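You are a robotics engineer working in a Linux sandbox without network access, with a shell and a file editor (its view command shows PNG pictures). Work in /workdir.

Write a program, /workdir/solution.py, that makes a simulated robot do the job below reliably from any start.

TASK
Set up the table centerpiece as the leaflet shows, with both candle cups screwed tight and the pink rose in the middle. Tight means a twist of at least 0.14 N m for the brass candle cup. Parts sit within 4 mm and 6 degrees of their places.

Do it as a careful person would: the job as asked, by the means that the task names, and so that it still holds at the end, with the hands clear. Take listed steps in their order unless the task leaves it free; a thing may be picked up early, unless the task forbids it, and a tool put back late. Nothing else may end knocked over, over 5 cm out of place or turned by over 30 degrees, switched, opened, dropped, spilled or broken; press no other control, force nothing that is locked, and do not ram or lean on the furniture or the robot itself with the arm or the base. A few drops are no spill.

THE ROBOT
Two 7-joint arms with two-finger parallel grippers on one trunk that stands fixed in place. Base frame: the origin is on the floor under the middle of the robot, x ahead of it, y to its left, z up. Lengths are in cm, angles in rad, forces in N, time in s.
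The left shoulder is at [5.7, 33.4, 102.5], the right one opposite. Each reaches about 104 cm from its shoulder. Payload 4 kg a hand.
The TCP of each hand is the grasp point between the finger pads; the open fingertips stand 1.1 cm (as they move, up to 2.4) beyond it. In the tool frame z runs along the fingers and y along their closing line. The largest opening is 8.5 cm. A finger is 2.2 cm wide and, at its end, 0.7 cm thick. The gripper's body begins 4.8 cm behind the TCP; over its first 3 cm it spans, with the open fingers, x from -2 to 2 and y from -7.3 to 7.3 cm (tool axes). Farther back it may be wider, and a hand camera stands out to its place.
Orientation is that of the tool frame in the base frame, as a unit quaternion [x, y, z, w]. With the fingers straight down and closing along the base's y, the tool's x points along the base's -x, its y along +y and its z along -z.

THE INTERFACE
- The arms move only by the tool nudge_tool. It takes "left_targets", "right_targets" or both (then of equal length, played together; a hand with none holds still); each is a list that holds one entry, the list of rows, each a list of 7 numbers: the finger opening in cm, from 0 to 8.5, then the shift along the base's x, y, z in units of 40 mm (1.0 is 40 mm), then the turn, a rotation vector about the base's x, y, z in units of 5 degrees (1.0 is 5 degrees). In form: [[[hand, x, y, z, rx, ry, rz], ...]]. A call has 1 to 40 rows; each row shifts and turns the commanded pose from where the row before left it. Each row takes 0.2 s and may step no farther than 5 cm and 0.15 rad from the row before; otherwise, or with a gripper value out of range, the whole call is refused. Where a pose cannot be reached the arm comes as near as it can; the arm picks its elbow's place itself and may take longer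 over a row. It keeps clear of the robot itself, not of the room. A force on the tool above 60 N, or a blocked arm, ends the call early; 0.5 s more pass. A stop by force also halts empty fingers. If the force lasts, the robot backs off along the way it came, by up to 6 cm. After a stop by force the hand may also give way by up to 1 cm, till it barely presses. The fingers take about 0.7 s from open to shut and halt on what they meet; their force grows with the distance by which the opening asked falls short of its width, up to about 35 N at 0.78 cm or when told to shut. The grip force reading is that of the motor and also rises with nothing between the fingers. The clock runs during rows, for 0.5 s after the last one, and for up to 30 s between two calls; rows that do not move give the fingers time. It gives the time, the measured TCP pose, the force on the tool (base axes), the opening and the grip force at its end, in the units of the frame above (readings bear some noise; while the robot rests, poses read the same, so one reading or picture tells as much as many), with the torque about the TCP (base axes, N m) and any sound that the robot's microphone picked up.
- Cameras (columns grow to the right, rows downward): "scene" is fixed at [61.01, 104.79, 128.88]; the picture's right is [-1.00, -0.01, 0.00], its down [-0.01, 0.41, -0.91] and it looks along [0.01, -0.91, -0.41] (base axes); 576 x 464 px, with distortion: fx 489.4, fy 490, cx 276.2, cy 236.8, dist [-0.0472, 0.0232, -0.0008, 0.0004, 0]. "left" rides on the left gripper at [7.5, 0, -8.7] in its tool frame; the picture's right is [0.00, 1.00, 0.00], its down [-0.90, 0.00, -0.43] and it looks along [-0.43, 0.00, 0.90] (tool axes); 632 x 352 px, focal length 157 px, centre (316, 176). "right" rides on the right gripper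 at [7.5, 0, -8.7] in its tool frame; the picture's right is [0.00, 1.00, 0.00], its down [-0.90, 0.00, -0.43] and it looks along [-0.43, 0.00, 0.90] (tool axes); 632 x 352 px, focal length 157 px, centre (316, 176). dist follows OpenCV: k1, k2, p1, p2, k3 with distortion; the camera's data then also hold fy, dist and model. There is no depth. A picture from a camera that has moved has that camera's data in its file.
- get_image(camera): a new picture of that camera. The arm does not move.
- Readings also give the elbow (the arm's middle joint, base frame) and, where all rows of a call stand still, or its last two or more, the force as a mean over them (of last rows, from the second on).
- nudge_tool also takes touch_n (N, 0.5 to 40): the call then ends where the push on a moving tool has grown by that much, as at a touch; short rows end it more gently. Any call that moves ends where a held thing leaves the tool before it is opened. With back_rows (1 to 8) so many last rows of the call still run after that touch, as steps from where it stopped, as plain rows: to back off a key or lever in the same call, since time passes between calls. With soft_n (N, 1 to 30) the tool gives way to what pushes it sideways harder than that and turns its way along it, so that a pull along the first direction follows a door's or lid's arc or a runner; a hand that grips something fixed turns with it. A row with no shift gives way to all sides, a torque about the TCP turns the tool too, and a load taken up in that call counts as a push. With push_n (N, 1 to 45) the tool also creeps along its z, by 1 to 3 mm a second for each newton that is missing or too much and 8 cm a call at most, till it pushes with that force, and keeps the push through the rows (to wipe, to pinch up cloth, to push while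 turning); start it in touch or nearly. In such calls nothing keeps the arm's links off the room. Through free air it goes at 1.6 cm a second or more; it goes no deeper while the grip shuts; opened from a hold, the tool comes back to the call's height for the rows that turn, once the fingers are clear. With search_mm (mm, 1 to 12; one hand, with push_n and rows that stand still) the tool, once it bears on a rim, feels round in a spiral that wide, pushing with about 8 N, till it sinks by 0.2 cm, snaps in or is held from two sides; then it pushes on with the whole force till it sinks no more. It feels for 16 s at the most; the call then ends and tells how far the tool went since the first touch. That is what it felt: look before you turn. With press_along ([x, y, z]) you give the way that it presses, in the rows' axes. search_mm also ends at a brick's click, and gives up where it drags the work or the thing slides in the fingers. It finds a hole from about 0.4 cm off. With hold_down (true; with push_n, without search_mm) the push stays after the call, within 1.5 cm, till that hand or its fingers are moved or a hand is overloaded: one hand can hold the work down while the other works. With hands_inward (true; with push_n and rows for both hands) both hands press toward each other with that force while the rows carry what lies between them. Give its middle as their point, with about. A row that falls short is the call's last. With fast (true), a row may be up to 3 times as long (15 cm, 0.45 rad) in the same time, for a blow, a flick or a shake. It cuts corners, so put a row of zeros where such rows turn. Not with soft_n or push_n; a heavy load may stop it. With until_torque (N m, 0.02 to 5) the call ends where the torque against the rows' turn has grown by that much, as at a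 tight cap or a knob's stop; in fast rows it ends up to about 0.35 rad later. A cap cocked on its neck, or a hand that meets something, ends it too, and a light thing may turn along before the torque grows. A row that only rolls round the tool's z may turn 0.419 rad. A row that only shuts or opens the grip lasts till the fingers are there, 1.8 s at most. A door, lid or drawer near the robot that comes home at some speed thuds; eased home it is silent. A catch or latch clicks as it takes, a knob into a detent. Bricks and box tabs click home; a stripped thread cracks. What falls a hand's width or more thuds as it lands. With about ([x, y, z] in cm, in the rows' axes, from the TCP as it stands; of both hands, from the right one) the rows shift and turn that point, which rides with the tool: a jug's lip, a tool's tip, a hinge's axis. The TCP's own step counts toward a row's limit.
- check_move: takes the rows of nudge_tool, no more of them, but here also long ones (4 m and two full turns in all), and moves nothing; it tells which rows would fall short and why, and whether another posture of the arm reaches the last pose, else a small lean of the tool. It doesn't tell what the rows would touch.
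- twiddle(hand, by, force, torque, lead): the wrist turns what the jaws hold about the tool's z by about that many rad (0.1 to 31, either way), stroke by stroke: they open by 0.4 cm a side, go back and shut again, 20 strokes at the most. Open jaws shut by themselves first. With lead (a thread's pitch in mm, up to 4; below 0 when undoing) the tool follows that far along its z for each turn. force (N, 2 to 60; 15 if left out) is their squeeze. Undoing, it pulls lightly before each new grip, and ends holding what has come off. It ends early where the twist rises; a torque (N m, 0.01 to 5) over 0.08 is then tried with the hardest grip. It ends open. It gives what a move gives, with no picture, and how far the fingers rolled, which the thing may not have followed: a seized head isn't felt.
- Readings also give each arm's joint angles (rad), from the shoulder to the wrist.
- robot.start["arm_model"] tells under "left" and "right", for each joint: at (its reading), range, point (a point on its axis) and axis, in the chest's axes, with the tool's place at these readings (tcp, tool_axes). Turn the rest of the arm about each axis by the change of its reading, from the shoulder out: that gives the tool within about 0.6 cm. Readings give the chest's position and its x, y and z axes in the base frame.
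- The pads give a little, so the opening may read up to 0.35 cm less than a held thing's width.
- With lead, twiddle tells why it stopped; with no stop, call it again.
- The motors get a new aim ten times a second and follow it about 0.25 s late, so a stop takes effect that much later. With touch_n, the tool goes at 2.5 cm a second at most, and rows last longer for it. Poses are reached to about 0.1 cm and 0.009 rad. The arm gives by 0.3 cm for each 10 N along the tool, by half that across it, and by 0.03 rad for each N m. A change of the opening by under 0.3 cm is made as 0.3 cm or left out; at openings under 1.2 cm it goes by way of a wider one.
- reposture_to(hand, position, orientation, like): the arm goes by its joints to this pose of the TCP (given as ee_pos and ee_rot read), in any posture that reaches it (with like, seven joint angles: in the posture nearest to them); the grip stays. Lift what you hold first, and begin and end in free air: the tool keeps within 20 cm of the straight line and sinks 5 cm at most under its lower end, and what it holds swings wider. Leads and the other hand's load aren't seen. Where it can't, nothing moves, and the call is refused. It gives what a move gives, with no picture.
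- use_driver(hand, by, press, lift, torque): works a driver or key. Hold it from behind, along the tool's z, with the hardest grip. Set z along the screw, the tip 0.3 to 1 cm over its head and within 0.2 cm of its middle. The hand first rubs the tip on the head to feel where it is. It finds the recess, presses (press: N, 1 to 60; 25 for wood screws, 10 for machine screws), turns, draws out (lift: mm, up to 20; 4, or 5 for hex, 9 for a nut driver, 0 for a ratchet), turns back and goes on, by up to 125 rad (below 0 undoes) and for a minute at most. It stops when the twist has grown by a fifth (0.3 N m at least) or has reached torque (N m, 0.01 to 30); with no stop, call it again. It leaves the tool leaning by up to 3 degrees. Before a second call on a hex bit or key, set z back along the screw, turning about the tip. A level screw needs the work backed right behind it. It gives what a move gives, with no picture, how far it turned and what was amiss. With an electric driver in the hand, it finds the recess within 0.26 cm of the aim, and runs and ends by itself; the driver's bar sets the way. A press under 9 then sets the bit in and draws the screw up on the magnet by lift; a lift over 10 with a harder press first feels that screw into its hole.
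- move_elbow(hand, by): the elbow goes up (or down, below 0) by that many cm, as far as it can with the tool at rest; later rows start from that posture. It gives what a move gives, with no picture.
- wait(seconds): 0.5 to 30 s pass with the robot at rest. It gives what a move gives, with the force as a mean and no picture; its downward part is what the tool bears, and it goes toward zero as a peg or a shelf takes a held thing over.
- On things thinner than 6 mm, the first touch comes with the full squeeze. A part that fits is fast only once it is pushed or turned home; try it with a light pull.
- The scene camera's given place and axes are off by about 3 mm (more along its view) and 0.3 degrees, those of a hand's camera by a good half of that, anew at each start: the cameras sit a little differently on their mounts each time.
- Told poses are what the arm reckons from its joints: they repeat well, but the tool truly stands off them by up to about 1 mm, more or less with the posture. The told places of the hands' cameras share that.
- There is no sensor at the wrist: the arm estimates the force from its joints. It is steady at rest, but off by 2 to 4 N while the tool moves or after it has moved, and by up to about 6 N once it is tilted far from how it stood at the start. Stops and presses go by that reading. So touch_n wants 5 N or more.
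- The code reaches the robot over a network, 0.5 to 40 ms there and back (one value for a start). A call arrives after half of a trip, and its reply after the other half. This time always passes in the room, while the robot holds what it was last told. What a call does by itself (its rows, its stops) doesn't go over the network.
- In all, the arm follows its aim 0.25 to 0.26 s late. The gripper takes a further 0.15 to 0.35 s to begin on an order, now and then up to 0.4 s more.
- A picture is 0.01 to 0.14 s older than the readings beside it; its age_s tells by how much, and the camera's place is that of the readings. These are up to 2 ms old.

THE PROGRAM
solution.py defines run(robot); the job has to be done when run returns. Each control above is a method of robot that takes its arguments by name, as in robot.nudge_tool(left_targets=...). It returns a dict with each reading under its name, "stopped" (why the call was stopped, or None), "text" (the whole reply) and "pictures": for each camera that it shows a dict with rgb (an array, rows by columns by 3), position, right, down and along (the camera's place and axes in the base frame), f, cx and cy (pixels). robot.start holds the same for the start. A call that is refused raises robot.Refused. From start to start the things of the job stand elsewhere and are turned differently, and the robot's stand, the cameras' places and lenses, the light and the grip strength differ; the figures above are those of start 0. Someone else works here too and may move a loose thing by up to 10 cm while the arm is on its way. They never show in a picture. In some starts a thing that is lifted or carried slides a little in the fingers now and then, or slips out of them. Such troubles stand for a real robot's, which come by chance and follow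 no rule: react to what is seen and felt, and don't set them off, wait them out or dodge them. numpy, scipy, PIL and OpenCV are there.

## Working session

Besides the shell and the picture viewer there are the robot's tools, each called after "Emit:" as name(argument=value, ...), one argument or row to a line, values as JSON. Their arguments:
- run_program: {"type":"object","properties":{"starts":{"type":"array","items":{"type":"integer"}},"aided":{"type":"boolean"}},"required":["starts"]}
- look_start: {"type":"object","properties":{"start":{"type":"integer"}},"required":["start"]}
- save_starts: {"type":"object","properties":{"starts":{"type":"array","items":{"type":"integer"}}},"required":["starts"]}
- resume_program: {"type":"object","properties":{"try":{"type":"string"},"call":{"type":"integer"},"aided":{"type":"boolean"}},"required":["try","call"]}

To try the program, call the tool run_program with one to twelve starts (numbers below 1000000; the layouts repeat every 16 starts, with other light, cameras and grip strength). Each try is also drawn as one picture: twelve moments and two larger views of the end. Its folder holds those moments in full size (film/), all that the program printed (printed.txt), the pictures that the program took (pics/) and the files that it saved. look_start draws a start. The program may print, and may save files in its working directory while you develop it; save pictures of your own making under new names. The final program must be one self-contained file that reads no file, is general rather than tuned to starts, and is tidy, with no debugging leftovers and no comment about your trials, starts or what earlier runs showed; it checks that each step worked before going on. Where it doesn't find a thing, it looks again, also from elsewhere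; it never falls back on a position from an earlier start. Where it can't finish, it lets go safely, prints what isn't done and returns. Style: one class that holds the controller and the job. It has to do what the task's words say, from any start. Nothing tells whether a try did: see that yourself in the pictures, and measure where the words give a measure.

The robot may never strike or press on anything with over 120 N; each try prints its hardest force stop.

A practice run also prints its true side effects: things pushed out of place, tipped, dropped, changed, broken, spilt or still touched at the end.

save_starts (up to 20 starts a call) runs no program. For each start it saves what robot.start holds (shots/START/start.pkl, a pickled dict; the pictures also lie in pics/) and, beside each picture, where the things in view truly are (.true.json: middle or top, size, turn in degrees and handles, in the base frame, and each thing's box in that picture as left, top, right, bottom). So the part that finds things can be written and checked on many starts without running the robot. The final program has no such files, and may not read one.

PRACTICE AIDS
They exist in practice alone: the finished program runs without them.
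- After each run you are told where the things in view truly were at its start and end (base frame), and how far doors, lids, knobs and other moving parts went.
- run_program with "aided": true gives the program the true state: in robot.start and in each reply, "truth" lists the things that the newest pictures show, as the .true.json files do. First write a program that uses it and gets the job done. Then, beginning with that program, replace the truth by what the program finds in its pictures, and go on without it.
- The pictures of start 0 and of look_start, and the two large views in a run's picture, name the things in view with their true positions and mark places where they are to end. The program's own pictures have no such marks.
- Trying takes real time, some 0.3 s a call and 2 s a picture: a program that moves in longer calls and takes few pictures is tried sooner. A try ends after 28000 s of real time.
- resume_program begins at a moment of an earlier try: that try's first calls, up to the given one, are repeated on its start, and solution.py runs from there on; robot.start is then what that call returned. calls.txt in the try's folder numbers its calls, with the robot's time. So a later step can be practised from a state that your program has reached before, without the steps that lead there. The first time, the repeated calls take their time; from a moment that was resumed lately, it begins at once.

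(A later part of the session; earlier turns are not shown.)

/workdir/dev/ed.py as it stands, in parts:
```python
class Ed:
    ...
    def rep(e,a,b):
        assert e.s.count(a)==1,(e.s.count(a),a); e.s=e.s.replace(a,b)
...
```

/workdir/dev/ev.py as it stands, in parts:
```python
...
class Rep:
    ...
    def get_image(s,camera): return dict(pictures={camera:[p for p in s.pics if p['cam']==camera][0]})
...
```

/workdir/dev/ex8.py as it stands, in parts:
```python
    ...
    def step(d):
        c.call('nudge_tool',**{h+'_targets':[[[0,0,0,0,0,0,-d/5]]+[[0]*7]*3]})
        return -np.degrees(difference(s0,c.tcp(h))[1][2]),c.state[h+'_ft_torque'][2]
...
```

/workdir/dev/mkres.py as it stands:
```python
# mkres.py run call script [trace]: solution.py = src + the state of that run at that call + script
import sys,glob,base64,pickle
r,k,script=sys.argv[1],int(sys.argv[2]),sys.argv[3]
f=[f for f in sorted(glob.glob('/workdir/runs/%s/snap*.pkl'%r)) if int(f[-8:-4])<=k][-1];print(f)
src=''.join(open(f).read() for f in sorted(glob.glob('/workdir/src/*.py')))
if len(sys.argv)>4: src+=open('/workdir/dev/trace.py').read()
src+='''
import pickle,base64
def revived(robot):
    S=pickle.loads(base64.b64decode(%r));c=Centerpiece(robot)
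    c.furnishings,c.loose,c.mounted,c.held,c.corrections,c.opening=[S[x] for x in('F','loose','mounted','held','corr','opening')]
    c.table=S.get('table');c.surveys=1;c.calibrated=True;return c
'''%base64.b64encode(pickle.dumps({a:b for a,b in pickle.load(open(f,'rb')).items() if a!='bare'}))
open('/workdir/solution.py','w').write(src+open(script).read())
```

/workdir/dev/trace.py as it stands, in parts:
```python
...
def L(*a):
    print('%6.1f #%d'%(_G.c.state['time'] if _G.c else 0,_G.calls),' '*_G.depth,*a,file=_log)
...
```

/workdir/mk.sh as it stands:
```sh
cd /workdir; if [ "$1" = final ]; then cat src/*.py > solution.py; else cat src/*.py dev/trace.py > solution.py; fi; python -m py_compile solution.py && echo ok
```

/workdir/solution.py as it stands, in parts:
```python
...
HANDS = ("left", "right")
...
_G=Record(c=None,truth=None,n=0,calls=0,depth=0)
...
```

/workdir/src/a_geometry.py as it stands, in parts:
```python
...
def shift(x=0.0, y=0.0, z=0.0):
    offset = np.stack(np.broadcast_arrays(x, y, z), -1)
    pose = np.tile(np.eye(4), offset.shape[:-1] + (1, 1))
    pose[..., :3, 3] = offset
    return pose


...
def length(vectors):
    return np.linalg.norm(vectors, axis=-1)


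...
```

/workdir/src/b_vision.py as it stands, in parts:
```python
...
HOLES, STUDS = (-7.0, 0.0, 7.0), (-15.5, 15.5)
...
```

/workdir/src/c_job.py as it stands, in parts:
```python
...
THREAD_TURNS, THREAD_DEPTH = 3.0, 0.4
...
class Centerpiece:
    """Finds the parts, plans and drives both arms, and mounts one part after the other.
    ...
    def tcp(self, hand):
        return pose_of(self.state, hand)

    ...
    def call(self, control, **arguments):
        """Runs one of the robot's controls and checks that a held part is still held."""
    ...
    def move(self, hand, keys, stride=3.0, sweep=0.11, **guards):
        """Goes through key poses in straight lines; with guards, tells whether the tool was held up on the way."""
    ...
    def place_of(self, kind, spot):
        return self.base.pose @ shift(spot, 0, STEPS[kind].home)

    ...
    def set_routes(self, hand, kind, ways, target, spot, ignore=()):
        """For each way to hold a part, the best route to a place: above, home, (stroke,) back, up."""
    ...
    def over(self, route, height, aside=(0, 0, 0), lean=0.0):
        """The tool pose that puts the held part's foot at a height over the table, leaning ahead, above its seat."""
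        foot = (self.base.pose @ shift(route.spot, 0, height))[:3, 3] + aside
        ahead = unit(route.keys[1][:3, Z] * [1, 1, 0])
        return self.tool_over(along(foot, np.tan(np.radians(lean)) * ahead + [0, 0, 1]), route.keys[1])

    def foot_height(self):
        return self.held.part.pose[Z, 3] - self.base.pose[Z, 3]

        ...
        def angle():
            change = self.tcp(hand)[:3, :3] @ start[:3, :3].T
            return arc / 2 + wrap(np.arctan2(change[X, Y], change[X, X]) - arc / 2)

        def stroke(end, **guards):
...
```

```bash
cd /workdir/dev && awk '{split($2,a,"#"); if (a[2]>=177 && a[2]<=216) print}' ../runs/055_start100/log.txt | grep -v ' pic ' | sed 's/  */ /g; s/\[ /[/g; s/ \]/]/g' | cut -c1-170; grep -n "PARTS = " -A12 ../src/*.py | cut -c1-170; cat tries.py; grep -n "" ../runs/055_start100/calls.txt | sed -n 66,76p | cut -c1-400
```

```text
 380.0 #177 . l 4 {'touch_n': 9} [53.41 15.14 85.42] w2.96 F [0.5 1.5 0.8] T [-0.42 0.17 0.03] 
 381.2 #178 . l 3 {'touch_n': 9} [53.52 15.16 83.66] w2.96 F [-0.8 2.7 2.3] T [-0.41 0.01 -0.07] 
 381.2 #178 > gauge 
 381.2 #181 < gauge False cup@[53.42 15.19 81.58] t0.2 ERR[0.02 -0.01 -0.02] 0.2 sup0.80 h2.5 t0 | base@[64.16 26.26 76.24] t0.0 ERR[0.06 0.06 0.04] -0.2 sup0.69 cpu0.5
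 385.8 #182 . l 19 {'touch_n': 9} [53.22 14.32 82.45] w2.96 F [-1.7 1.6 2.8] T [-0.28 -0.09 0.] stopped in row 17 (left hand): the force on the tool changed 
 386.7 #183 . l 2 [53.29 14.38 82.93] w2.96 F [-1. 1. -0.3] T [-0.27 -0.09 0.03] 
 387.6 #184 . l 2 {'touch_n': 9} [53.45 15.13 83.] w2.96 F [-0.9 0.3 -0.5] T [-0.17 -0.03 0.04] 
 389.8 #185 . l 14 {'touch_n': 9} [53.33 15.07 81.92] w2.96 F [-2.7 -2.7 2.] T [-0.09 -0.02 0.13] stopped in row 9 (left hand): the force on the tool changed 
 389.8 #185 > screw 
 396.4 #186 . l 30 {'until_torque': 0.6} [53.26 15.1 81.87] w2.96 F [0.1 -2.8 -2.1] T [-0.13 0.11 0.04] 
 398.1 #187 . l 2 [53.26 15.1 81.88] w4.14 F [-0.2 0.4 1.7] T [-0.1 0.08 0.01] 
 404.6 #188 . l 30 [53.34 15.19 81.93] w4.14 F [0.1 1.6 0.8] T [-0.44 -0.06 -0.24] 
 405.9 #189 . l 2 [53.32 15.07 81.94] w2.96 F [-1.1 -0.4 1.2] T [-0.5 0.01 -0.24] 
 412.8 #190 . l 30 {'until_torque': 0.6} [53.22 15.11 81.91] w2.96 F [0.9 -0.9 2.6] T [-0.48 -0.04 -0.18] 
 414.1 #191 . l 2 [53.15 15.27 81.84] w4.14 F [-1. 0.7 2.9] T [-0.22 -0.05 -0.21] 
 420.6 #192 . l 30 [53.42 15.03 81.89] w4.14 F [0.4 3. 2.1] T [-0.56 0.02 -0.01] 
 422.1 #193 . l 2 [53.41 15.05 81.9] w2.96 F [0.4 3.2 2.2] T [-0.54 0.06 -0.03] 
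 428.6 #194 . l 30 {'until_torque': 0.6} [53.1 15.11 81.82] w2.96 F [-3.5 2.6 1.9] T [-0.19 0.15 -0.01] 
 429.9 #195 . l 2 [53.21 15.02 81.8] w4.14 F [-1.3 0.6 1.6] T [-0.26 -0.03 -0.05] 
 436.5 #196 . l 30 [53.27 15.12 81.8] w4.14 F [-0.7 -0.6 2.3] T [-0.13 -0.11 -0.13] 
 437.8 #197 . l 2 [53.27 15.12 81.81] w2.96 F [-1. -0.6 2.2] T [-0.19 -0.19 -0.15] 
 444.3 #198 . l 30 {'until_torque': 0.6} [53.23 15.11 81.75] w2.96 F [2.3 2.9 1.9] T [-0.48 -0.12 0.02] 
 445.4 #199 . l 2 [53.08 15.14 81.73] w4.14 F [-0.5 2.9 2.6] T [-0.65 -0.01 0.04] 
 452.6 #200 . l 30 [53.4 15.08 81.67] w4.14 F [0.2 2. 1.2] T [-0.33 0.21 -0.13] 
 454.2 #201 . l 2 [53.4 15.07 81.67] w2.96 F [0.2 1.8 1.5] T [-0.33 0.22 -0.16] 
 460.7 #202 . l 30 {'until_torque': 0.6} [53.13 15.14 81.63] w2.96 F [-1.3 -0.8 1.8] T [-0.16 0.02 -0.07] 
 461.8 #203 . l 2 [53.13 15.14 81.63] w4.14 F [-0.9 -0.8 1.8] T [-0.17 0.02 -0.11] 
 468.3 #204 . l 30 [53.32 15.06 81.58] w4.14 F [0.1 1.9 2.3] T [-0.5 0.09 -0.16] 
 469.8 #205 . l 2 [53.34 15.1 81.61] w2.96 F [-0.2 2.3 1.6] T [-0.42 0. -0.2] 
 475.1 #206 . l 30 {'until_torque': 0.24} [53.23 15.02 81.56] w2.96 F [-0.8 1.6 0.4] T [-0.32 0.19 0.] stopped in row 17 (left hand): the torque grew by the amount 
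 478.4 #207 . l 14 {'until_torque': 0.24} [53.2 15.11 81.54] w2.96 F [-0.5 0.2 0.8] T [-0.3 -0.19 0.02] 
 479.7 #208 . l 2 [53.09 15.1 81.52] w4.14 F [-1.3 0.8 0.7] T [-0.34 -0.29 -0.11] 
 486.3 #209 . l 30 [53.41 15.09 81.53] w4.14 F [0.2 1.8 2.2] T [-0.39 0.13 -0.11] 
 488.1 #210 . l 2 [53.41 15.08 81.55] w2.96 F [0.2 1.4 2.] T [-0.46 0.14 -0.12] 
 489.4 #211 . l 30 {'until_torque': 0.24} [53.38 15.01 81.55] w2.85 F [0.7 0.3 2.5] T [-0.09 0.2 -0.33] stopped in row 3 (left hand): the torque grew by the amount 
 490.3 #212 . l 28 {'until_torque': 0.24} [53.29 15.07 81.56] w2.89 F [-0.6 1. 2.] T [-0.18 0.01 -0.08] stopped in row 2 (left hand): the torque grew by the amount 
 491.1 #213 . l 28 {'until_torque': 0.24} [53.4 15. 81.54] w2.89 F [0.8 2.6 1.2] T [-0.6 0.02 -0.07] stopped in row 2 (left hand): the torque grew by the amount 
 491.9 #214 . l 28 {'until_torque': 0.24} [53.3 15.06 81.54] w2.89 F [-0.7 3.6 1.7] T [-0.53 0.18 -0.2] stopped in row 2 (left hand): the torque grew by the amount 
 492.8 #215 . l 2 [53.43 14.96 81.54] w2.93 F [0.7 2.3 2.5] T [-0.54 0.19 0.28] 
 492.8 #215 < screw turns 3.07 cpu0.2
 492.8 #215 > let_go 
 494.3 #216 . l 2 [53.42 14.96 81.54] w4.86 F [0.5 3.1 2.5] T [-0.56 0.21 -0.1] 
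../src/b_vision.py:250:PARTS = {
../src/b_vision.py-251-    "cup": Record(count=2, colour="brass", shows=(1.0, 3.0), drums=((1.5, 0, 3.7), (2.5, 1.1, 1.35))),
../src/b_vision.py-252-    "tube": Record(count=3, colour="glass", shows=(0.5, 8.5), drums=((1.1, 0, 8.8),)),
../src/b_vision.py-253-    "candle": Record(count=2, colour="wax", shows=(2.5, 14.5), drums=((1.05, 0, 15.3),)),
../src/b_vision.py-254-    "rose": Record(count=3, colour="stem", shows=(1.0, 14.5), drums=((0.3, 0, 14.6), (2.1, 14.6, 17.6))),
../src/b_vision.py-255-}
../src/b_vision.py-256-TUBE_LENGTH, ROSE_HEAD, HEAD_RADIUS = 8.8, 16.1, 1.97
../src/b_vision.py-257-# How each kind of part can rest on the table: how far it is tipped (degrees), and the height of its foot.
../src/b_vision.py-258-RESTS = {"cup": ((0, 0), (48, 0.85), (114, 2.85)), "tube": ((0, 0), (90, 1.05)), "candle": ((0, 0), (90, 1.05)),
../src/b_vision.py-259-         "rose": ((83.5, 0.3),)}
../src/b_vision.py-260-
../src/b_vision.py-261-
../src/b_vision.py-262-def middle_of(part):
import sys,glob,re,collections
C=collections.defaultdict(list)
for r in sorted(sum([glob.glob('/workdir/runs/%s_*'%a) for a in sys.argv[1:]],[])):
    try: L=open(r+'/log.txt').read().split('\n')
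    except OSError: continue
    n=None
    for l in L:
        if '> mount' in l: n=0;kind=None
        m=re.search(r'< gauge (True|False) (\w+)@',l)
        if m and n is not None: kind=m[2];n+=m[1]=='False'
        if n is not None and ('> screw' in l or '> let_go' in l or '! mount' in l):
            C[kind].append(str(max(n-1,1))+('x' if '!' in l else ''));n=None
for k,v in C.items(): print(k,' '.join(v))
66:66 110.5 s nudge_tool
67:67 111.4 s nudge_tool
68:68 112.3 s nudge_tool
69:69 114.7 s nudge_tool
70:70 132.0 s nudge_tool
71:71 135.6 s nudge_tool
72:72 137.3 s nudge_tool
73:73 140.9 s nudge_tool
74:74 142.6 s nudge_tool
75:75 146.3 s nudge_tool
76:76 148.1 s nudge_tool
```

```bash
cd /workdir/dev && cat > scr.py <<'E'
# force statistics while screwing
import glob,re,sys,numpy as np
for d in sorted(sum([glob.glob('/workdir/runs/%s_*'%a) for a in sys.argv[1:]],[])):
    try: L=open(d+'/log.txt').read().split('\n')
    except OSError: continue
    out=[]
    for i,l in enumerate(L):
        if '> screw' in l:
            j=next((k for k in range(i,len(L)) if '< screw' in L[k] or '! screw' in L[k]),None)
            if j is None: continue
            def F(x): return np.array(re.search(r'F \[([^]]*)\]',x)[1].split(),float)
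            rows=[x for x in L[i:j] if ' F [' in x]
            f=np.array([F(x) for x in rows]);w=np.array([float(re.search(r' w([\d.]+)',x)[1]) for x in rows])
            pre=[x for x in L[:i] if ' F [' in x]
            z=lambda x: float(re.search(r'\[([^]]*)\] w',x)[1].split()[2])
            st=[x for x in pre[-6:] if 'stopped' in x]
            out.append('%s z%+.0f/%+.0f o%+.0f xy%.0f d%.2f%s'%(L[j].split('turns')[-1].split()[0] if 'turns' in L[j] else 'ERR',f[:,2].min(),f[:,2].max(),f[w>3.5,2].max() if (w>3.5).any() else 0,np.linalg.norm(f[:,:2],axis=1).max(),(z(st[0])-z(pre[-1])) if st else 0,'S' if 'search' in pre[-1] else ''))
    if out: print(d[-12:],' | '.join(out))
E
python scr.py '04*' '05*'
```

```text
041_start112 2.99 z-3/+2 o+1 xy6 d0.51 | 3.01 z-3/+1 o+0 xy4 d0.52
041_start114 3.66 z-2/+3 o+2 xy7 d0.50 | 3.04 z-5/+2 o+0 xy5 d0.53
049_start100 3.27 z+1/+5 o+4 xy8 d0.38 | 3.07 z-3/+6 o+4 xy4 d0.50
049_start101 3.04 z-2/+0 o+0 xy6 d0.53 | 3.03 z-4/+2 o+1 xy3 d0.52
049_start102 3.05 z-3/+1 o+1 xy8 d0.54 | 3.15 z-2/+2 o+1 xy4 d0.52
049_start103 3.03 z-4/+3 o+1 xy5 d0.52 | 3.13 z-2/+2 o+2 xy9 d0.52
049_start104 3.08 z-4/+2 o+2 xy6 d0.51 | 3.03 z-3/+2 o+1 xy6 d0.53
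049_start105 3.05 z-2/+2 o+1 xy4 d0.51 | 3.02 z-1/+1 o+0 xy5 d0.51
049_start106 3.06 z-3/+2 o+2 xy5 d0.49 | 3.06 z-4/+2 o-0 xy8 d0.54
049_start107 4.54 z-3/+4 o+2 xy6 d0.53 | 3.69 z-4/+2 o+2 xy7 d0.53
049_start108 3.06 z-2/+2 o+1 xy4 d0.52 | 3.02 z+0/+5 o+4 xy5 d0.53
049_start109 3.03 z-3/+2 o+0 xy5 d0.53 | 3.06 z-3/+2 o+0 xy4 d0.54
049_start110 3.05 z-3/+4 o+2 xy4 d0.55 | 3.08 z-2/+2 o+2 xy5 d0.51
049_start111 3.07 z-3/+4 o+2 xy7 d0.50 | 3.03 z-1/+2 o+1 xy11 d0.53
055_start100 4.73 z+1/+31 o+29 xy11 d0.54S | 3.07 z-2/+3 o+3 xy4 d0.53
055_start109 3.03 z-3/+2 o+0 xy5 d0.55 | 3.05 z-3/+1 o+1 xy5 d0.52
055_start111 3.09 z-4/+1 o+0 xy5 d0.52S | 4.54 z-2/+9 o+9 xy14 d0.58S
```

```bash
cd /workdir/dev && f=../runs/055_start111/log.txt; grep -n "screw\|search" $f | cut -c1-200; for n in $(grep -n "search" $f | cut -d: -f1); do echo; sed -n "$((n-12)),$((n+8))p" $f | grep -v ' pic ' | sed 's/  */ /g; s/\[ /[/g; s/ \]/]/g' | cut -c1-190; done; echo; f=../runs/049_start100/log.txt; n=$(grep -n "> screw" $f | head -1| cut -d: -f1);  sed -n "$((n-12)),$((n+8))p" $f | grep -v ' pic ' | sed 's/  */ /g; s/\[ /[/g; s/ \]/]/g' | cut -c1-190
```

```text
165: 227.9 #135   . r 2 {'push_n': 9, 'search_mm': 6} [56.95 -2.59 81.98] w2.83 F [-0.4  1.1  0.4] T [0.06 0.1  0.14] stopped in row 2 (right hand): it sank and bears again, or i 
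166: 227.9 #135   > screw 
199: 330.8 #167   < screw turns 3.09 cpu0.2
428: 643.1 #348   . l 2 {'push_n': 9, 'search_mm': 6} [77.31 20.75 81.27] w2.92 F [-6.1 -9.   8.2] T [ 0.07  0.1  -0.02]  
429: 643.1 #348   > screw 
659: 995.5 #577   < screw turns 4.54 cpu0.9

 207.4 #125 < gauge False cup@[57.06 -2.57 86.74] t0.3 ERR[-6.64 -18.67 10.94] 0.3 sup0.69 h2.6 t0 | base@[68.09 8.4 76.23] t0.0 ERR[0.19 -0.1 0.03] 0.1 sup0.84 cpu0.6
 209.8 #126 . r 4 {'touch_n': 9} [57.13 -2.6 85.49] w2.83 F [-0.4 -0.1 -0.5] T [0.24 -0.01 0.05] 
 211.1 #127 . r 4 {'touch_n': 9} [57.16 -2.64 83.65] w2.83 F [-1.4 0.4 -1.5] T [0.14 -0.11 0.07] 
 211.1 #127 > gauge 
 211.1 #130 < gauge False cup@[57.16 -2.57 81.44] t0.4 ERR[-6.54 -18.67 5.64] 0.4 sup0.66 h2.7 t0 | base@[68.09 8.4 76.24] t0.0 ERR[0.19 -0.1 0.04] 0.1 sup0.81 cpu0.5
 215.5 #131 . r 18 {'touch_n': 9} [57.87 -2.79 82.5] w2.83 F [0.7 -0.1 0.1] T [0.07 0.32 0.21] stopped in row 17 (right hand): the force on the tool change 
 216.5 #132 . r 2 [57.87 -2.74 82.94] w2.83 F [0.8 1. -2.] T [-0.07 0.36 0.18] 
 217.4 #133 . r 2 {'touch_n': 9} [57.13 -2.59 83.06] w2.83 F [0.4 1. -1.] T [-0.08 0.2 0.15] 
 219.7 #134 . r 14 {'touch_n': 9} [57.1 -2.58 82.44] w2.83 F [-0.8 0. 0.2] T [0.04 0.19 0.1] stopped in row 9 (right hand): the force on the tool changed 
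 227.9 #135 . r 2 {'push_n': 9, 'search_mm': 6} [56.95 -2.59 81.98] w2.83 F [-0.4 1.1 0.4] T [0.06 0.1 0.14] stopped in row 2 (right hand): it sank and bears again, or i 
 227.9 #135 > screw 
 234.4 #136 . r 30 {'until_torque': 0.6} [56.92 -2.38 81.87] w2.83 F [-1.9 3.9 -3.6] T [0.04 -0.15 0.17] 
 236.1 #137 . r 2 [56.92 -2.39 81.87] w4.20 F [-1.1 1.3 -1.1] T [-0.06 -0.13 0.13] 
 242.6 #138 . r 30 [56.97 -2.71 81.97] w4.20 F [-0.6 -0.3 0.] T [0.19 -0.18 0.04] 
 244.1 #139 . r 2 [56.93 -2.62 81.95] w2.83 F [-2.6 0.6 -0.5] T [0.12 -0.17 0.06] 
 250.6 #140 . r 30 {'until_torque': 0.6} [56.98 -2.38 81.88] w2.83 F [-0.3 4.9 -0.4] T [0.18 -0.03 -0.05] 
 251.9 #141 . r 2 [57.02 -2.68 82.] w4.20 F [0. 1.1 -0.3] T [-0.03 0.05 -0.07] 
 258.4 #142 . r 30 [56.99 -2.53 81.79] w4.20 F [0.3 1.3 -0.7] T [-0.03 0.15 -0.02] 

 613.7 #338 < gauge False cup@[79.01 19.35 86.77] t0.1 ERR[0.01 -0.05 0.07] 0.1 sup0.77 h2.9 t76 | base@[67.98 8.34 76.24] t0.0 ERR[0.08 -0.06 0.04] 0.2 sup0.82 cpu0.5
 616.1 #339 . l 4 {'touch_n': 9} [77.78 20.24 84.7] w2.96 F [-4.1 0.5 -1.1] T [0.16 0.26 0.19] 
 617.3 #340 . l 3 {'touch_n': 9} [77.75 20.31 82.94] w2.96 F [-3.8 1.4 0.5] T [0.29 0.36 0.] 
 617.3 #340 > gauge 
 617.3 #343 < gauge False cup@[78.9 19.39 81.58] t0.1 ERR[0. -0.01 0.18] 0.1 sup0.72 h2.9 t76 | base@[67.98 8.34 76.24] t0.0 ERR[0.08 -0.06 0.04] 0.2 sup0.76 cpu0.5
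 621.7 #344 . l 19 {'touch_n': 9} [77.26 19.63 81.85] w2.96 F [-4.2 1.7 2.2] T [0.27 0.34 0.08] stopped in row 17 (left hand): the force on the tool changed 
 622.6 #345 . l 2 [77.21 19.72 82.41] w2.96 F [-4.9 0.6 0.2] T [0.31 0.17 0.02] 
 623.5 #346 . l 2 {'touch_n': 9} [77.84 20.3 82.26] w2.96 F [-4.6 1.3 -0.1] T [0.16 0.19 0.01] 
 625.8 #347 . l 13 {'touch_n': 9} [77.76 20.32 81.63] w2.96 F [-4.6 0.6 -0.4] T [0.2 0.26 0.15] stopped in row 9 (left hand): the force on the tool changed 
 643.1 #348 . l 2 {'push_n': 9, 'search_mm': 6} [77.31 20.75 81.27] w2.92 F [-6.1 -9. 8.2] T [0.07 0.1 -0.02] 
 643.1 #348 > screw 
 644.6 #349 . l 5 {'until_torque': 0.6} [77.86 21.31 81.23] w2.92 F [-8.1 -10.9 7.2] T [-0.18 0.25 0.36] 
 646.5 #350 . l 2 [77.86 21.28 81.23] w4.20 F [-4.3 0.3 0.1] T [0.1 0.19 0.47] 
 648.1 #351 . l 5 [77.23 21.77 81.05] w4.33 F [-8.9 -0.8 9.] T [0.13 0.43 0.01] 
 648.8 #352 . l 1 [77.41 21.37 81.06] w4.24 F [-4.9 3.3 6.2] T [0.16 0.45 -0.01] 
 650.1 #353 . l 2 [77.19 21. 81.13] w2.88 F [-8.7 0.7 6.5] T [-0.19 0.24 -0.06] 
 651.9 #354 . l 6 {'until_torque': 0.6} [77.9 21.47 81.11] w2.88 F [-13.1 1.3 4.6] T [-0.29 0.42 0.15] 
 653.6 #355 . l 2 [77.9 21.48 81.11] w4.20 F [-3.1 1.9 -1.4] T [-0.11 0.29 0.29] 

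 312.2 #221 . l 15 {'touch_n': 9} [74.98 36.24 83.6] w2.85 F [0.4 -0.6 2.8] T [-0.34 0.42 -0.09] stopped in row 9 (left hand): the force on the tool changed 
 313.5 #222 . l 4 [74.94 36.33 85.6] w2.85 F [-0.9 -1.6 0.5] T [-0.16 0.2 -0.16] 
 314.4 #223 . l 2 {'touch_n': 9} [74.26 36.32 84.77] w2.85 F [-0.5 -0.2 2.8] T [-0.53 0.46 -0.34] 
 314.4 #223 > gauge 
 314.4 #226 < gauge False cup@[75.06 37.12 81.68] t0.5 ERR[0.06 0.02 0.08] -8.5 sup0.72 h4.0 t48 | base@[64.41 26.15 76.21] t0.0 ERR[0.01 -0.05 0.01] -0.1 sup0.87 cpu0.4
 318.9 #227 . l 21 {'touch_n': 9} [75.21 35.74 83.58] w2.85 F [-2.3 -0.6 4.9] T [-0.4 0.44 -0.52] stopped in row 18 (left hand): the force on the tool changed 
 319.8 #228 . l 2 [75.11 35.79 84.06] w2.85 F [-2.1 -1.5 0.9] T [-0.11 0.19 -0.42] 
 320.9 #229 . l 3 {'touch_n': 9} [74.24 36.3 84.15] w2.85 F [-0.7 -2.2 1.8] T [-0.3 0.28 -0.23] 
 323.7 #230 . l 14 {'touch_n': 9} [74.43 36.28 83.2] w2.85 F [0.3 -1.4 4.4] T [-0.34 0.19 -0.25] stopped in row 11 (left hand): the force on the tool changed 
 323.7 #230 > screw 
 327.3 #231 . l 15 {'until_torque': 0.6} [74.31 37.95 83.17] w2.85 F [-4.4 6.3 1.] T [-0.41 -0.46 -0.05] 
 328.9 #232 . l 2 [74.35 37.89 83.21] w4.22 F [-4.3 4.6 2.3] T [-0.53 -0.44 -0.05] 
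 332.5 #233 . l 15 [74.32 36.33 83.17] w4.22 F [-0.3 -1.5 2.3] T [-0.22 0.21 0.03] 
 333.8 #234 . l 2 [74.43 36.2 83.17] w2.89 F [1.4 -2.8 1.6] T [-0.28 0.17 -0.03] 
 337.3 #235 . l 15 {'until_torque': 0.6} [74.46 37.97 83.16] w2.85 F [1.7 -0.8 1.7] T [-0.4 -0.01 0.] 
 339.2 #236 . l 2 [74.47 37.98 83.15] w4.22 F [-2.2 0.9 2.1] T [-0.28 0. -0.02] 
 342.7 #237 . l 15 [74.26 36.38 83.04] w4.22 F [-1.2 -0.6 2.9] T [-0.35 0.26 -0.24] 
 344.2 #238 . l 2 [74.46 36.23 83.19] w2.85 F [0.6 -0.5 2.7] T [-0.42 0.17 -0.39] 
```

```bash
cd /workdir/dev && f=../runs/049_start107/log.txt; n=$(grep -n "< screw" $f | head -1| cut -d: -f1); m=$(grep -n "> screw" $f | head -1| cut -d: -f1); sed -n "$((m-8)),$((m))p" $f | grep -v ' pic ' | sed 's/  */ /g; s/\[ /[/g; s/ \]/]/g' | cut -c1-150; echo ...; sed -n "$((n-48)),$((n))p" $f | grep -v ' pic ' | sed 's/  */ /g; s/\[ /[/g; s/ \]/]/g; s/until_torque/ut/' | cut -c1-120; python cupyaw.py 049
```

```text
 113.1 #75 < gauge False cup@[76.59 18.36 81.84] t0.2 ERR[0.09 0.06 0.34] 0.2 sup0.62 h2.7 t40 | base@[65.67 7.39 76.24] t0.0 ERR[0.07 -0.01 0.04] 0.0
 117.4 #76 . l 20 {'touch_n': 9} [76.23 17.19 82.63] w2.92 F [-0.8 -1.8 0.7] T [-0.04 -0.02 0.13] stopped in row 17 (left hand): the force on the tool
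 118.3 #77 . l 2 [76.21 17.22 83.06] w2.92 F [-0.1 -1.7 -0.7] T [-0.01 0.1 0.16] 
 119.2 #78 . l 2 {'touch_n': 9} [75.86 17.81 83.19] w2.92 F [1. -2.2 -0.4] T [-0.05 0.23 0.28] 
 121.6 #79 . l 14 {'touch_n': 9} [75.89 17.91 82.1] w2.92 F [0.6 -0.6 1.5] T [-0.3 0.31 0.14] stopped in row 9 (left hand): the force on the tool chan
 121.6 #79 > screw 
...
 214.2 #114 . l 15 [75.85 17.89 81.75] w4.25 F [0.1 -1.1 1.4] T [-0.25 0.17 0.1] 
 215.5 #115 . l 2 [75.86 17.87 81.77] w2.88 F [1. -1.9 0.9] T [-0.25 0.12 0.08] 
 219.4 #116 . l 15 {'ut': 0.6} [76.12 19.22 81.73] w2.88 F [-3.6 -3.3 -0.4] T [0.1 -0.22 0.11] 
 220.8 #117 . l 2 [76.21 19.25 81.79] w4.25 F [-1.6 -1.7 -1.1] T [-0.01 -0.31 0.11] 
 224.3 #118 . l 15 [75.82 17.93 81.83] w4.25 F [0.2 -2.3 1.] T [-0.07 0.13 0.42] 
 225.8 #119 . l 2 [75.79 17.89 81.79] w2.88 F [1.3 -1.8 1.4] T [-0.18 0.27 0.41] 
 229.3 #120 . l 15 {'ut': 0.6} [76.08 19.24 81.75] w2.88 F [-2. -2.7 0.1] T [0.13 0.08 0.03] 
 230.7 #121 . l 2 [76.18 19.29 81.76] w4.25 F [0.5 -1.6 -1.1] T [-0.14 0.01 -0.04] 
 234.2 #122 . l 15 [75.87 17.87 81.7] w4.25 F [-0.1 0. 0.8] T [-0.34 0.15 0.09] 
 235.7 #123 . l 2 [75.82 17.91 81.73] w2.88 F [-2.5 1.7 0.5] T [-0.24 0.05 0.12] 
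 238.8 #124 . l 15 {'ut': 0.24} [75.89 18.93 81.7] w2.85 F [-0.1 -2. -0.3] T [0.04 -0.04 0.1] stopped in row 13 (left ha
 240.2 #125 . l 4 {'ut': 0.24} [76.06 19.14 81.71] w2.88 F [-3. -1.3 1.8] T [0.14 0. 0.19] stopped in row 4 (left hand):
 241.5 #126 . l 2 [76.06 19.14 81.71] w4.25 F [0. -1.5 2.1] T [0.19 0.15 0.07] 
 244.8 #127 . l 14 [75.85 17.83 81.73] w4.25 F [0.7 -1.6 0.9] T [-0.16 0.25 0.22] 
 246.3 #128 . l 2 [75.84 17.92 81.7] w2.92 F [-1.4 0. 1.3] T [-0.09 0.3 0.26] 
 247.6 #129 . l 15 {'ut': 0.24} [75.98 18.13 81.7] w2.95 F [-0.8 -0.2 0.7] T [-0.03 0.19 0.22] stopped in row 2 (left ha
 251.3 #130 . l 14 {'ut': 0.24} [76.17 19.14 81.74] w2.92 F [0.8 -4.8 -1.5] T [-0.03 -0.15 0.28] 
 252.7 #131 . l 2 [76.11 19.24 81.7] w4.20 F [1.2 -2.4 -0.2] T [0.03 0.14 -0.02] 
 256.2 #132 . l 15 [75.93 17.82 81.72] w4.15 F [2.3 -1.3 1.6] T [-0.21 0.48 0.22] 
 257.7 #133 . l 2 [75.9 17.95 81.71] w2.92 F [-0.9 -1.1 1.7] T [0. 0.32 0.3] 
 262.0 #134 . l 15 {'ut': 0.24} [76.22 19.06 81.74] w2.92 F [-0.4 -1.3 -0.5] T [0.04 -0.1 0.23] stopped in row 15 (left 
 263.3 #135 . l 2 [76.22 19.06 81.74] w4.15 F [-0.2 -1.7 -0.7] T [0.1 -0.04 0.2] 
 266.8 #136 . l 15 [75.89 17.92 81.78] w4.15 F [0.4 -1.4 0.7] T [-0.13 0.23 0.19] 
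 268.1 #137 . l 2 [75.87 17.94 81.74] w2.92 F [0.2 -0.6 1.7] T [-0.21 0.32 0.23] 
 269.9 #138 . l 15 {'ut': 0.24} [75.78 18.34 81.73] w2.92 F [-2.1 -1. 1.5] T [0.16 0.17 0.25] stopped in row 6 (left han
 271.2 #139 . l 11 {'ut': 0.24} [76.05 18.47 81.75] w2.95 F [0. -2.3 0.1] T [0.18 0. 0.24] stopped in row 3 (left hand):
 273.6 #140 . l 9 {'ut': 0.24} [76.14 19.19 81.75] w2.92 F [-1. -4.8 0.1] T [0.13 0.06 0.35] 
 274.9 #141 . l 2 [76.14 19.27 81.72] w4.20 F [0.6 -2.9 0.7] T [0.26 0.09 0.14] 
 278.4 #142 . l 15 [75.93 17.9 81.69] w4.20 F [1.2 -2. 1.1] T [-0.07 0.35 0.4] 
 279.9 #143 . l 2 [75.9 17.94 81.68] w2.92 F [0.3 0.4 1.2] T [-0.14 0.45 0.34] 
 283.2 #144 . l 16 {'ut': 0.24} [75.97 18.75 81.69] w2.92 F [1.2 -3.9 0.7] T [0.15 -0.07 0.2] stopped in row 12 (left ha
 285.4 #145 . l 6 {'ut': 0.24} [76.09 19.25 81.73] w2.92 F [-0.8 -3.2 0.8] T [0.28 -0.08 0.32] 
 287.1 #146 . l 2 [76.1 19.25 81.73] w4.15 F [-0.5 -2.3 0.8] T [0.24 -0.12 0.09] 
 290.6 #147 . l 15 [75.95 17.94 81.7] w4.15 F [0.7 -3.1 1.8] T [0.01 0.3 0.28] 
 291.9 #148 . l 2 [75.88 17.87 81.7] w2.92 F [0.4 -2.5 1.8] T [-0.05 0.23 0.26] 
 296.7 #149 . l 15 {'ut': 0.24} [76.15 19.16 81.75] w2.92 F [-1. -2.2 0.4] T [-0.06 0.03 0.13] stopped in row 15 (left h
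 297.8 #150 . l 2 [76.15 19.16 81.75] w4.15 F [-0.6 -0.8 0.] T [-0.13 0. 0.14] 
 301.3 #151 . l 15 [75.9 17.86 81.75] w4.20 F [0.9 -2.2 1.7] T [-0.16 0.4 0.21] 
 302.8 #152 . l 2 [75.9 17.95 81.71] w2.92 F [0. -1.7 0.2] T [0.04 0.2 0.19] 
 304.5 #153 . l 15 {'ut': 0.24} [75.78 18.28 81.71] w2.88 F [-1. -2. 0.5] T [0.19 0.08 0.29] stopped in row 6 (left hand
 306.9 #154 . l 11 {'ut': 0.24} [75.99 18.73 81.79] w2.92 F [-1.4 -1.6 0.1] T [0.15 0.03 0.04] stopped in row 8 (left ha
 307.9 #155 . l 6 {'ut': 0.24} [75.99 18.83 81.8] w2.95 F [1.5 -2.3 -1.2] T [0.23 0.08 0.04] stopped in row 3 (left hand
 309.7 #156 . l 4 {'ut': 0.24} [76.14 19.07 81.79] w2.88 F [-2.2 -3.2 -0.2] T [-0.08 -0.06 0.13] stopped in row 4 (left 
 311.0 #157 . l 2 [76.2 18.97 81.79] w4.25 F [1.1 -2.6 -0.8] T [-0.02 0.17 0.05] 
 314.4 #158 . l 14 [75.84 17.89 81.75] w4.25 F [1.1 -1.1 -0.5] T [-0.06 0.08 0.21] 
 315.7 #159 . l 2 [75.83 17.89 81.68] w2.92 F [-0.2 0.3 0.3] T [-0.26 0.06 0.05] 
 317.3 #160 . l 15 {'ut': 0.24} [76.02 18.24 81.68] w2.92 F [0.4 -1.6 1.9] T [-0.11 0.43 0.01] stopped in row 4 (left ha
 318.2 #161 . l 2 [75.91 18.32 81.71] w2.88 F [2.5 -1. 0.5] T [-0.09 0.11 0.39] 
 318.2 #161 < screw turns 4.54 cpu0.4
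49_start100  +87 turns3.27 -0.16/r2 -0.39/r2 -0.17/r- ||   +0 turns3.07 -0.13/r2 -0.14/r2 0.13/r-
49_start101   +0 turns3.04 0.21/r2 0.19/r2 0.35/r- ||   +1 turns3.03 -0.03/r2 0.02/r2 0.45/r-
49_start102   +0 turns3.05 0.06/r2 0.14/r2 0.25/r- ||   +0 turns3.15 -0.03/r2 0.06/r2 0.3/r-
49_start103   +2 turns3.03 -0.01/r2 -0.05/r2 0.28/r- ||   -1 turns3.13 -0.11/r2 -0.38/r2 0.06/r-
49_start104   +0 turns3.08 0.06/r2 0.18/r2 0.21/r- ||   +1 turns3.03 -0.07/r2 -0.1/r2 0.1/r-
49_start105   +0 turns3.05 0.03/r2 0.04/r2 0.54/r- ||   +1 turns3.02 -0.12/r2 -0.16/r2 0.2/r-
49_start106   +0 turns3.06 -0.04/r2 0.06/r2 0.16/r- ||   +0 turns3.06 0.15/r2 -0.05/r2 0.42/r-
49_start107   +0 turns4.54 0.05/r- 0.01/r4 0.39/r- ||   -1 turns3.69 -0.05/r2 0.05/r2 0.21/r-
49_start108   -1 turns3.06 -0.22/r2 -0.27/r2 0.28/r- ||   +0 turns3.02 0.13/r2 0.11/r2 0.64/r-
49_start109   +0 turns3.03 0.05/r2 0.06/r2 0.28/r- ||   +0 turns3.06 -0.17/r2 -0.04/r2 0.3/r-
49_start110   -1 turns3.05 -0.19/r2 -0.11/r2 0.23/r- ||   +0 turns3.08 0.06/r2 0.11/r2 0.33/r-
49_start111   +0 turns3.07 0.03/r2 -0.06/r2 0.42/r- ||   +0 turns3.03 0.14/r2 0.13/r2 0.29/r-
```

```bash
cd /workdir/dev && cat > ex22.py <<'E'
def run(robot):
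    c=revived(robot);hand,part=c.held.hand,c.held.part;spot=min(STUDS,key=lambda s:length(c.place_of('cup',s)[:3,3]-part.pose[:3,3]))
    np.set_printoptions(precision=2,suppress=True)
    def show(n):
        T=robot.get_image(camera='scene')['truth']
        print(n,c.tcp(hand)[:3,3],np.round(c.state[hand+'_ft_force'],1),(c.state['stopped'] or '')[:50],[(u['centre'],u.get('tilt')) for u in T if 'cup' in u['name'] and length(u['centre'][:2]-c.tcp(hand)[:2,3])<4])
    print([(u['centre'],u['yaw']) for u in robot.get_image(camera='scene')['truth'] if 'base' in u['name']])
    show('start');p=c.tcp(hand)
    for i in range(2):
        c.move(hand,[shift(z=-1)@c.tcp(hand)],stride=.15,touch_n=9);show('again')
    for i in range(4):
        c.move(hand,[shift(z=.8)@p],stride=.4);show('up')
        c.move(hand,[shift(z=-1.2)@p],stride=.15,touch_n=9);show('down')
E
cd .. && python dev/mkres.py 055_start100 69 dev/ex22.py
```

```text
/workdir/runs/055_start100/snap0062.pkl
```

Emit:
resume_program(
  try="055_start100",
  call=69,
  aided=true,
)

```text
start 100: the program ran to its end; ended at 134 s after 22 calls; force stops 0; side effects: cp cup0 is still touched; picture: runs/056_start100/film.png
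truly, at the start (base frame, cm): centerpiece base middle [64.3, 26.2, 76.2], turned -135.0 degrees; glass tube vase middle [80.8, 21.1, 78.4], turned -82.0 degrees; white silk rose middle [32.7, 24.6, 75.2], turned 127.0 degrees; glass tube vase middle [53.7, 38.5, 78.4], turned -115.0 degrees; pink silk rose middle [59.9, 6.9, 75.2], turned -99.0 degrees; glass tube vase middle [69.2, 49.9, 78.4], turned -129.0 degrees; white silk rose middle [42.8, 7.0, 83.4], turned -60.0 degrees; red taper candle middle [90.8, 40.2, 82.7], turned -134.0 degrees; red taper candle middle [52.0, -3.7, 82.7], turned -140.0 degrees; brass candle cup middle [96.3, 53.0, 75.8], turned 80.0 degrees; brass candle cup middle [47.6, 26.9, 75.8], turned -161.0 degrees; rose holder middle [45.2, 4.3, 75.8], turned -140.0 degrees
truly, at the end (base frame, cm): centerpiece base middle [64.4, 26.2, 76.2], turned -135.0 degrees; glass tube vase middle [80.8, 21.1, 78.4], turned -82.0 degrees; white silk rose middle [32.7, 24.6, 75.2], turned 127.0 degrees; glass tube vase middle [53.7, 38.5, 78.4], turned -115.0 degrees; pink silk rose middle [59.9, 6.9, 75.2], turned -99.0 degrees; glass tube vase middle [69.2, 49.9, 78.4], turned -129.0 degrees; white silk rose middle [42.8, 7.0, 83.4], turned -60.0 degrees; red taper candle middle [90.8, 40.2, 82.7], turned -134.0 degrees; red taper candle middle [52.0, -3.7, 82.7], turned -140.0 degrees; brass candle cup middle [75.3, 37.2, 79.8], turned 122.0 degrees; brass candle cup middle [47.6, 26.9, 75.8], turned -161.0 degrees; vase holder middle [83.4, 47.6, 75.8], turned -134.0 degrees; centerpiece leaflet middle [82.1, 2.9, 87.3], turned -135.0 degrees; rose holder middle [45.2, 4.3, 75.8], turned -140.0 degrees
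[([64.3, 26.2, 76.2], -135.0)]
start [74.63 36.34 82.3 ] [-1.5 -2.7  2.5] stopped in row 10 (left hand): the force on the to [([75.4, 37.2, 80.1], 0)]
again [74.54 36.35 82.01] [-1.9 -2.8  4.8] stopped in row 7 (left hand): the force on the too [([75.3, 37.1, 79.8], 0)]
again [74.54 36.35 82.01] [-1.9 -2.7  4.7] stopped in row 6 (left hand): the force on the too [([75.3, 37.1, 79.8], 0)]
up [74.7  36.37 83.01] [-1.1 -1.4  1.5]  [([75.4, 37.2, 80.8], 0)]
down [74.61 36.31 82.02] [ 0.3 -0.8  3.6] stopped in row 12 (left hand): the force on the to [([75.3, 37.1, 79.8], 0)]
up [74.64 36.42 83.08] [-1.4 -0.5  1. ]  [([75.4, 37.2, 80.9], 1)]
down [74.64 36.33 82.37] [-1.2 -1.1  0.2] stopped in row 10 (left hand): the force on the to [([75.4, 37.1, 80.2], 1)]
up [74.67 36.33 83.06] [-0.7 -1.6  0. ]  [([75.4, 37.1, 80.9], 1)]
down [74.6  36.33 82.01] [ 0.2 -1.7  4.9] stopped in row 12 (left hand): the force on the to [([75.3, 37.1, 79.8], 0)]
up [74.55 36.28 82.53] [-2.1 -3.6 -9.5]  [([75.3, 37.1, 80.3], 1)]
down [74.62 36.38 82.01] [-5.2 -4.9 -2.1] stopped in row 10 (left hand): the force on the to [([75.3, 37.2, 79.8], 0)]
```

```bash
cd /workdir && cat dev/ed.py && grep -n "def lower\b" -A22 src/c_job.py && grep -n "def screw" -A58 src/c_job.py | head -70
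```

```text
class Ed:
    def __init__(e,p): e.p='/workdir/'+p; e.s=open(e.p).read()
    def rep(e,a,b):
        assert e.s.count(a)==1,(e.s.count(a),a); e.s=e.s.replace(a,b)
    def cut(e,a,b,new):
        assert e.s.count(a)==1,(e.s.count(a),a); i=e.s.index(a); j=e.s.index(b,i); e.s=e.s[:i]+new+e.s[j:]
    def __enter__(e): return e
    def __exit__(e,t,*a):
        if t is None: open(e.p,'w').write(e.s)
794:    def lower(self, route, aside, force=7):
795-        """Lowers the held part gently till it bears."""
796-        step = STEPS[self.held.part.kind]
797-        self.move(route.hand, [self.over(route, step.entry + 0.5, aside)], stride=0.4, touch_n=9)
798-        self.move(route.hand, [self.over(route, step.home - 0.6, aside)], stride=0.15, touch_n=force)
799-
800-    def lower_cup(self, route, aside):
801-        """The drop onto the thread is too small to be seen, so the stud's top is felt first, beside the bore."""
802-        hand, step = route.hand, STEPS["cup"]
803-        beside = 0.75 * unit(route.keys[1][:3, Y] * [1, 1, 0])
804-        self.move(hand, [self.over(route, step.entry + rise, beside) for rise in (0.7, -1)], stride=0.15, touch_n=9)
805-        felt = shift(z=step.entry - self.foot_height()) @ self.held.part.pose
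806-        self.held.hold = np.linalg.inv(self.tcp(hand)) @ felt
807-        self.move(hand, [self.over(route, step.entry + 0.5, beside)], stride=0.4)
808-        self.lower(route, aside, force=9)
809-        if self.foot_height() >= step.sunk:
810-            self.call("nudge_tool", **{hand + "_targets": [[[0] * 7] * 2]}, push_n=9, search_mm=6,
811-                      press_along=[0, 0, -1])
812-
813-    def lower_rose(self, route, aside, cameras):
814-        """A rose that topples onto the rim kicks its foot aside, so it is leant toward the rim while it is held."""
815-        hand, step = route.hand, STEPS["rose"]
816-        depth = step.home + self.short_of_home("rose", np.linalg.inv(self.held.hold))
863:    def screw(self, hand, cup, arc):
864-        """Turns a cup down its stud stroke by stroke, till a tight twist no longer turns it, time after time."""
865-        start, axis, first, miss = self.tcp(hand), cup.pose[:3, 3], cup.turns, np.zeros(3)
866-
867-        def angle():
868-            change = self.tcp(hand)[:3, :3] @ start[:3, :3].T
869-            return arc / 2 + wrap(np.arctan2(change[X, Y], change[X, X]) - arc / 2)
870-
871-        def stroke(end, **guards):
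872-            begin = angle()
873-            angles = np.linspace(begin, end, int(abs(end - begin) / 0.105) + 2)[1:]
874-            turns = cup.turns + (angles - begin).clip(0) / (2 * np.pi)
875-            drop = THREAD_DEPTH * (ramp(turns, 0, THREAD_TURNS) - ramp(first, 0, THREAD_TURNS))
876-            poses = shift(*axis) @ shift(z=-drop) @ turn(Z, -angles) @ shift(*-axis) @ start
877-            # The joints lag one way on a stroke and the other way back, so only half of the last miss is made good.
878-            stopped = self.move(hand, shift(*miss / 2) @ poses, sweep=0.14, **guards)
879-            miss[:] = 0 if stopped else (self.tcp(hand) - poses[-1])[:3, 3]
880-            cup.turns += max(angle() - begin, 0) / (2 * np.pi)
881-            return stopped
882-
883-        stalls = 0
884-        for _ in range(int(4 * np.pi * THREAD_TURNS / arc) + 50):
885-            before = angle()
886-            seating = cup.turns + (arc - before) / (2 * np.pi) > THREAD_TURNS - 0.1
887-            # The friction of the joints also sets off a stop now and then, but only once the hand has turned.
888-            stalled = stroke(arc, until_torque=TIGHT if seating else 0.6) and angle() < before + 0.05
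889-            stalls = stalls + 1 if stalled else 0
890-            room = angle() < arc - 0.15
891-            # A cup at the thread's end may also slip in the fingers, at a twist that is tight all the same.
892-            if cup.turns > THREAD_TURNS + 1.5 or (room and stalls >= (3 if cup.turns > THREAD_TURNS - 0.1 else 6)):
893-                # The hand springs back after a stop, so the last twist is a plain one.
894-                stroke(min(angle() + 0.15, arc))
895-                cup.done = True
896-                return
897-            if not room:
898-                self.grip(hand, STEPS["cup"].opening - 0.6)
899-                stroke(0)
900-                self.grip(hand, 0)
901-        raise RuntimeError("the cup does not turn down its stud")
902-
903-    def tighten(self, spot):
904-        """Takes a new hold of a cup that sits on its stud, and goes on screwing it down."""
905-        cup, ways = self.mounted["cup", spot], grasps("cup")
906-        found = [(route.cost + ways[group].cost, route) for hand in HANDS
907-                 for group, route in self.set_routes(hand, "cup", ways, cup.pose, spot, [cup]).items()]
908-        if not found:
909-            raise RuntimeError("the cup on its stud is out of reach")
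910-        route = min(found, key=lambda pair: pair[0])[1]
911-        self.prepare(route)
912-        self.move(route.hand, [route.keys[1]], stride=0.5, touch_n=9)
913-        try:
914-            self.grip(route.hand, 0)
915-            self.screw(route.hand, cup, route.arc)
916-        finally:
917-            self.let_go(route.hand, cup)
918-
919-    def missing(self):
920-        """The places that are not done yet, in the leaflet's order."""
921-        done = [key for key, part in self.mounted.items() if part.done]
```

```bash
cd /workdir/dev && python - <<'E'
from ed import Ed
with Ed('src/c_job.py') as e:
    e.rep('''        if self.foot_height() >= step.sunk:
            self.call("nudge_tool", **{hand + "_targets": [[[0] * 7] * 2]}, push_n=9, search_mm=6,
                      press_along=[0, 0, -1])
''','''        # A cup that has caught part way down needs a second push; one that stays on top has to feel for the stud.
        if self.foot_height() >= step.sunk - 0.15:
            self.move(hand, [self.over(route, step.home - 0.6, aside)], stride=0.15, touch_n=9)
        if self.foot_height() >= step.sunk:
            self.call("nudge_tool", **{hand + "_targets": [[[0] * 7] * 2]}, push_n=9, search_mm=6,
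                      press_along=[0, 0, -1])
            if "sank" not in (self.state["stopped"] or ""):
                self.move(hand, [self.over(route, step.entry + 1, aside)], stride=0.3)
''')
    e.rep('''            cup.turns += max(angle() - begin, 0) / (2 * np.pi)
            return stopped
''','''            cup.turns += max(angle() - begin, 0) / (2 * np.pi)
            if self.state[hand + "_ft_force"][Z] > 12:
                raise RuntimeError("the hand bears on the cup")
            return stopped
''')
    e.rep('''            # A cup at the thread's end may also slip in the fingers, at a twist that is tight all the same.
            if cup.turns > THREAD_TURNS + 1.5 or (room and stalls >= (3 if cup.turns > THREAD_TURNS - 0.1 else 6)):
                # The hand springs back after a stop, so the last twist is a plain one.
                stroke(min(angle() + 0.15, arc))
                cup.done = True
                return
''','''            firm = room and stalls >= (3 if cup.turns > THREAD_TURNS - 0.1 else 6)
            if firm or cup.turns > first + THREAD_TURNS + 1:
                # The hand springs back after a stop, so the last twist is a plain one.
                stroke(min(angle() + 0.15, arc))
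                # A tight cup may slip in the fingers instead, which is believed once a second hold does the same.
                cup.done = firm or first > 0
                return
''')
    e.rep('''        found = [(route.cost + ways[group].cost, route) for hand in HANDS
                 for group, route in self.set_routes(hand, "cup", ways, cup.pose, spot, [cup]).items()]
''','''        highest = shift(z=THREAD_DEPTH) @ self.place_of("cup", spot)
        found = [(route.cost + ways[group].cost, route) for hand in HANDS
                 for group, route in self.set_routes(hand, "cup", ways, highest, spot, [cup]).items()]
''')
E
cd .. && sh mk.sh && cat >> solution.py <<'E'

# practice only: ends the first hold of each cup early or pretends that it never stalled, to exercise tighten
_sc=Centerpiece.screw
def _screw(self,hand,cup,arc):
    first=cup.turns
    if first==0 and not getattr(_G,'once',0):
        _G.once=1; mv=self.move; n=[0]
        def move(*a,**k):
            if cup.turns>1.2: raise RuntimeError('practice stop')
            return mv(*a,**k)
        self.move=move
        try: _sc(self,hand,cup,arc)
        finally: del self.move
    else:
        _sc(self,hand,cup,arc)
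        if first==0: cup.done=False
Centerpiece.screw=_screw
_ms=Centerpiece.missing
Centerpiece.missing=lambda s:[m for m in _ms(s) if m[0]=='cup']
E
awk 'length>120' src/*.py
```

```text
ok
```

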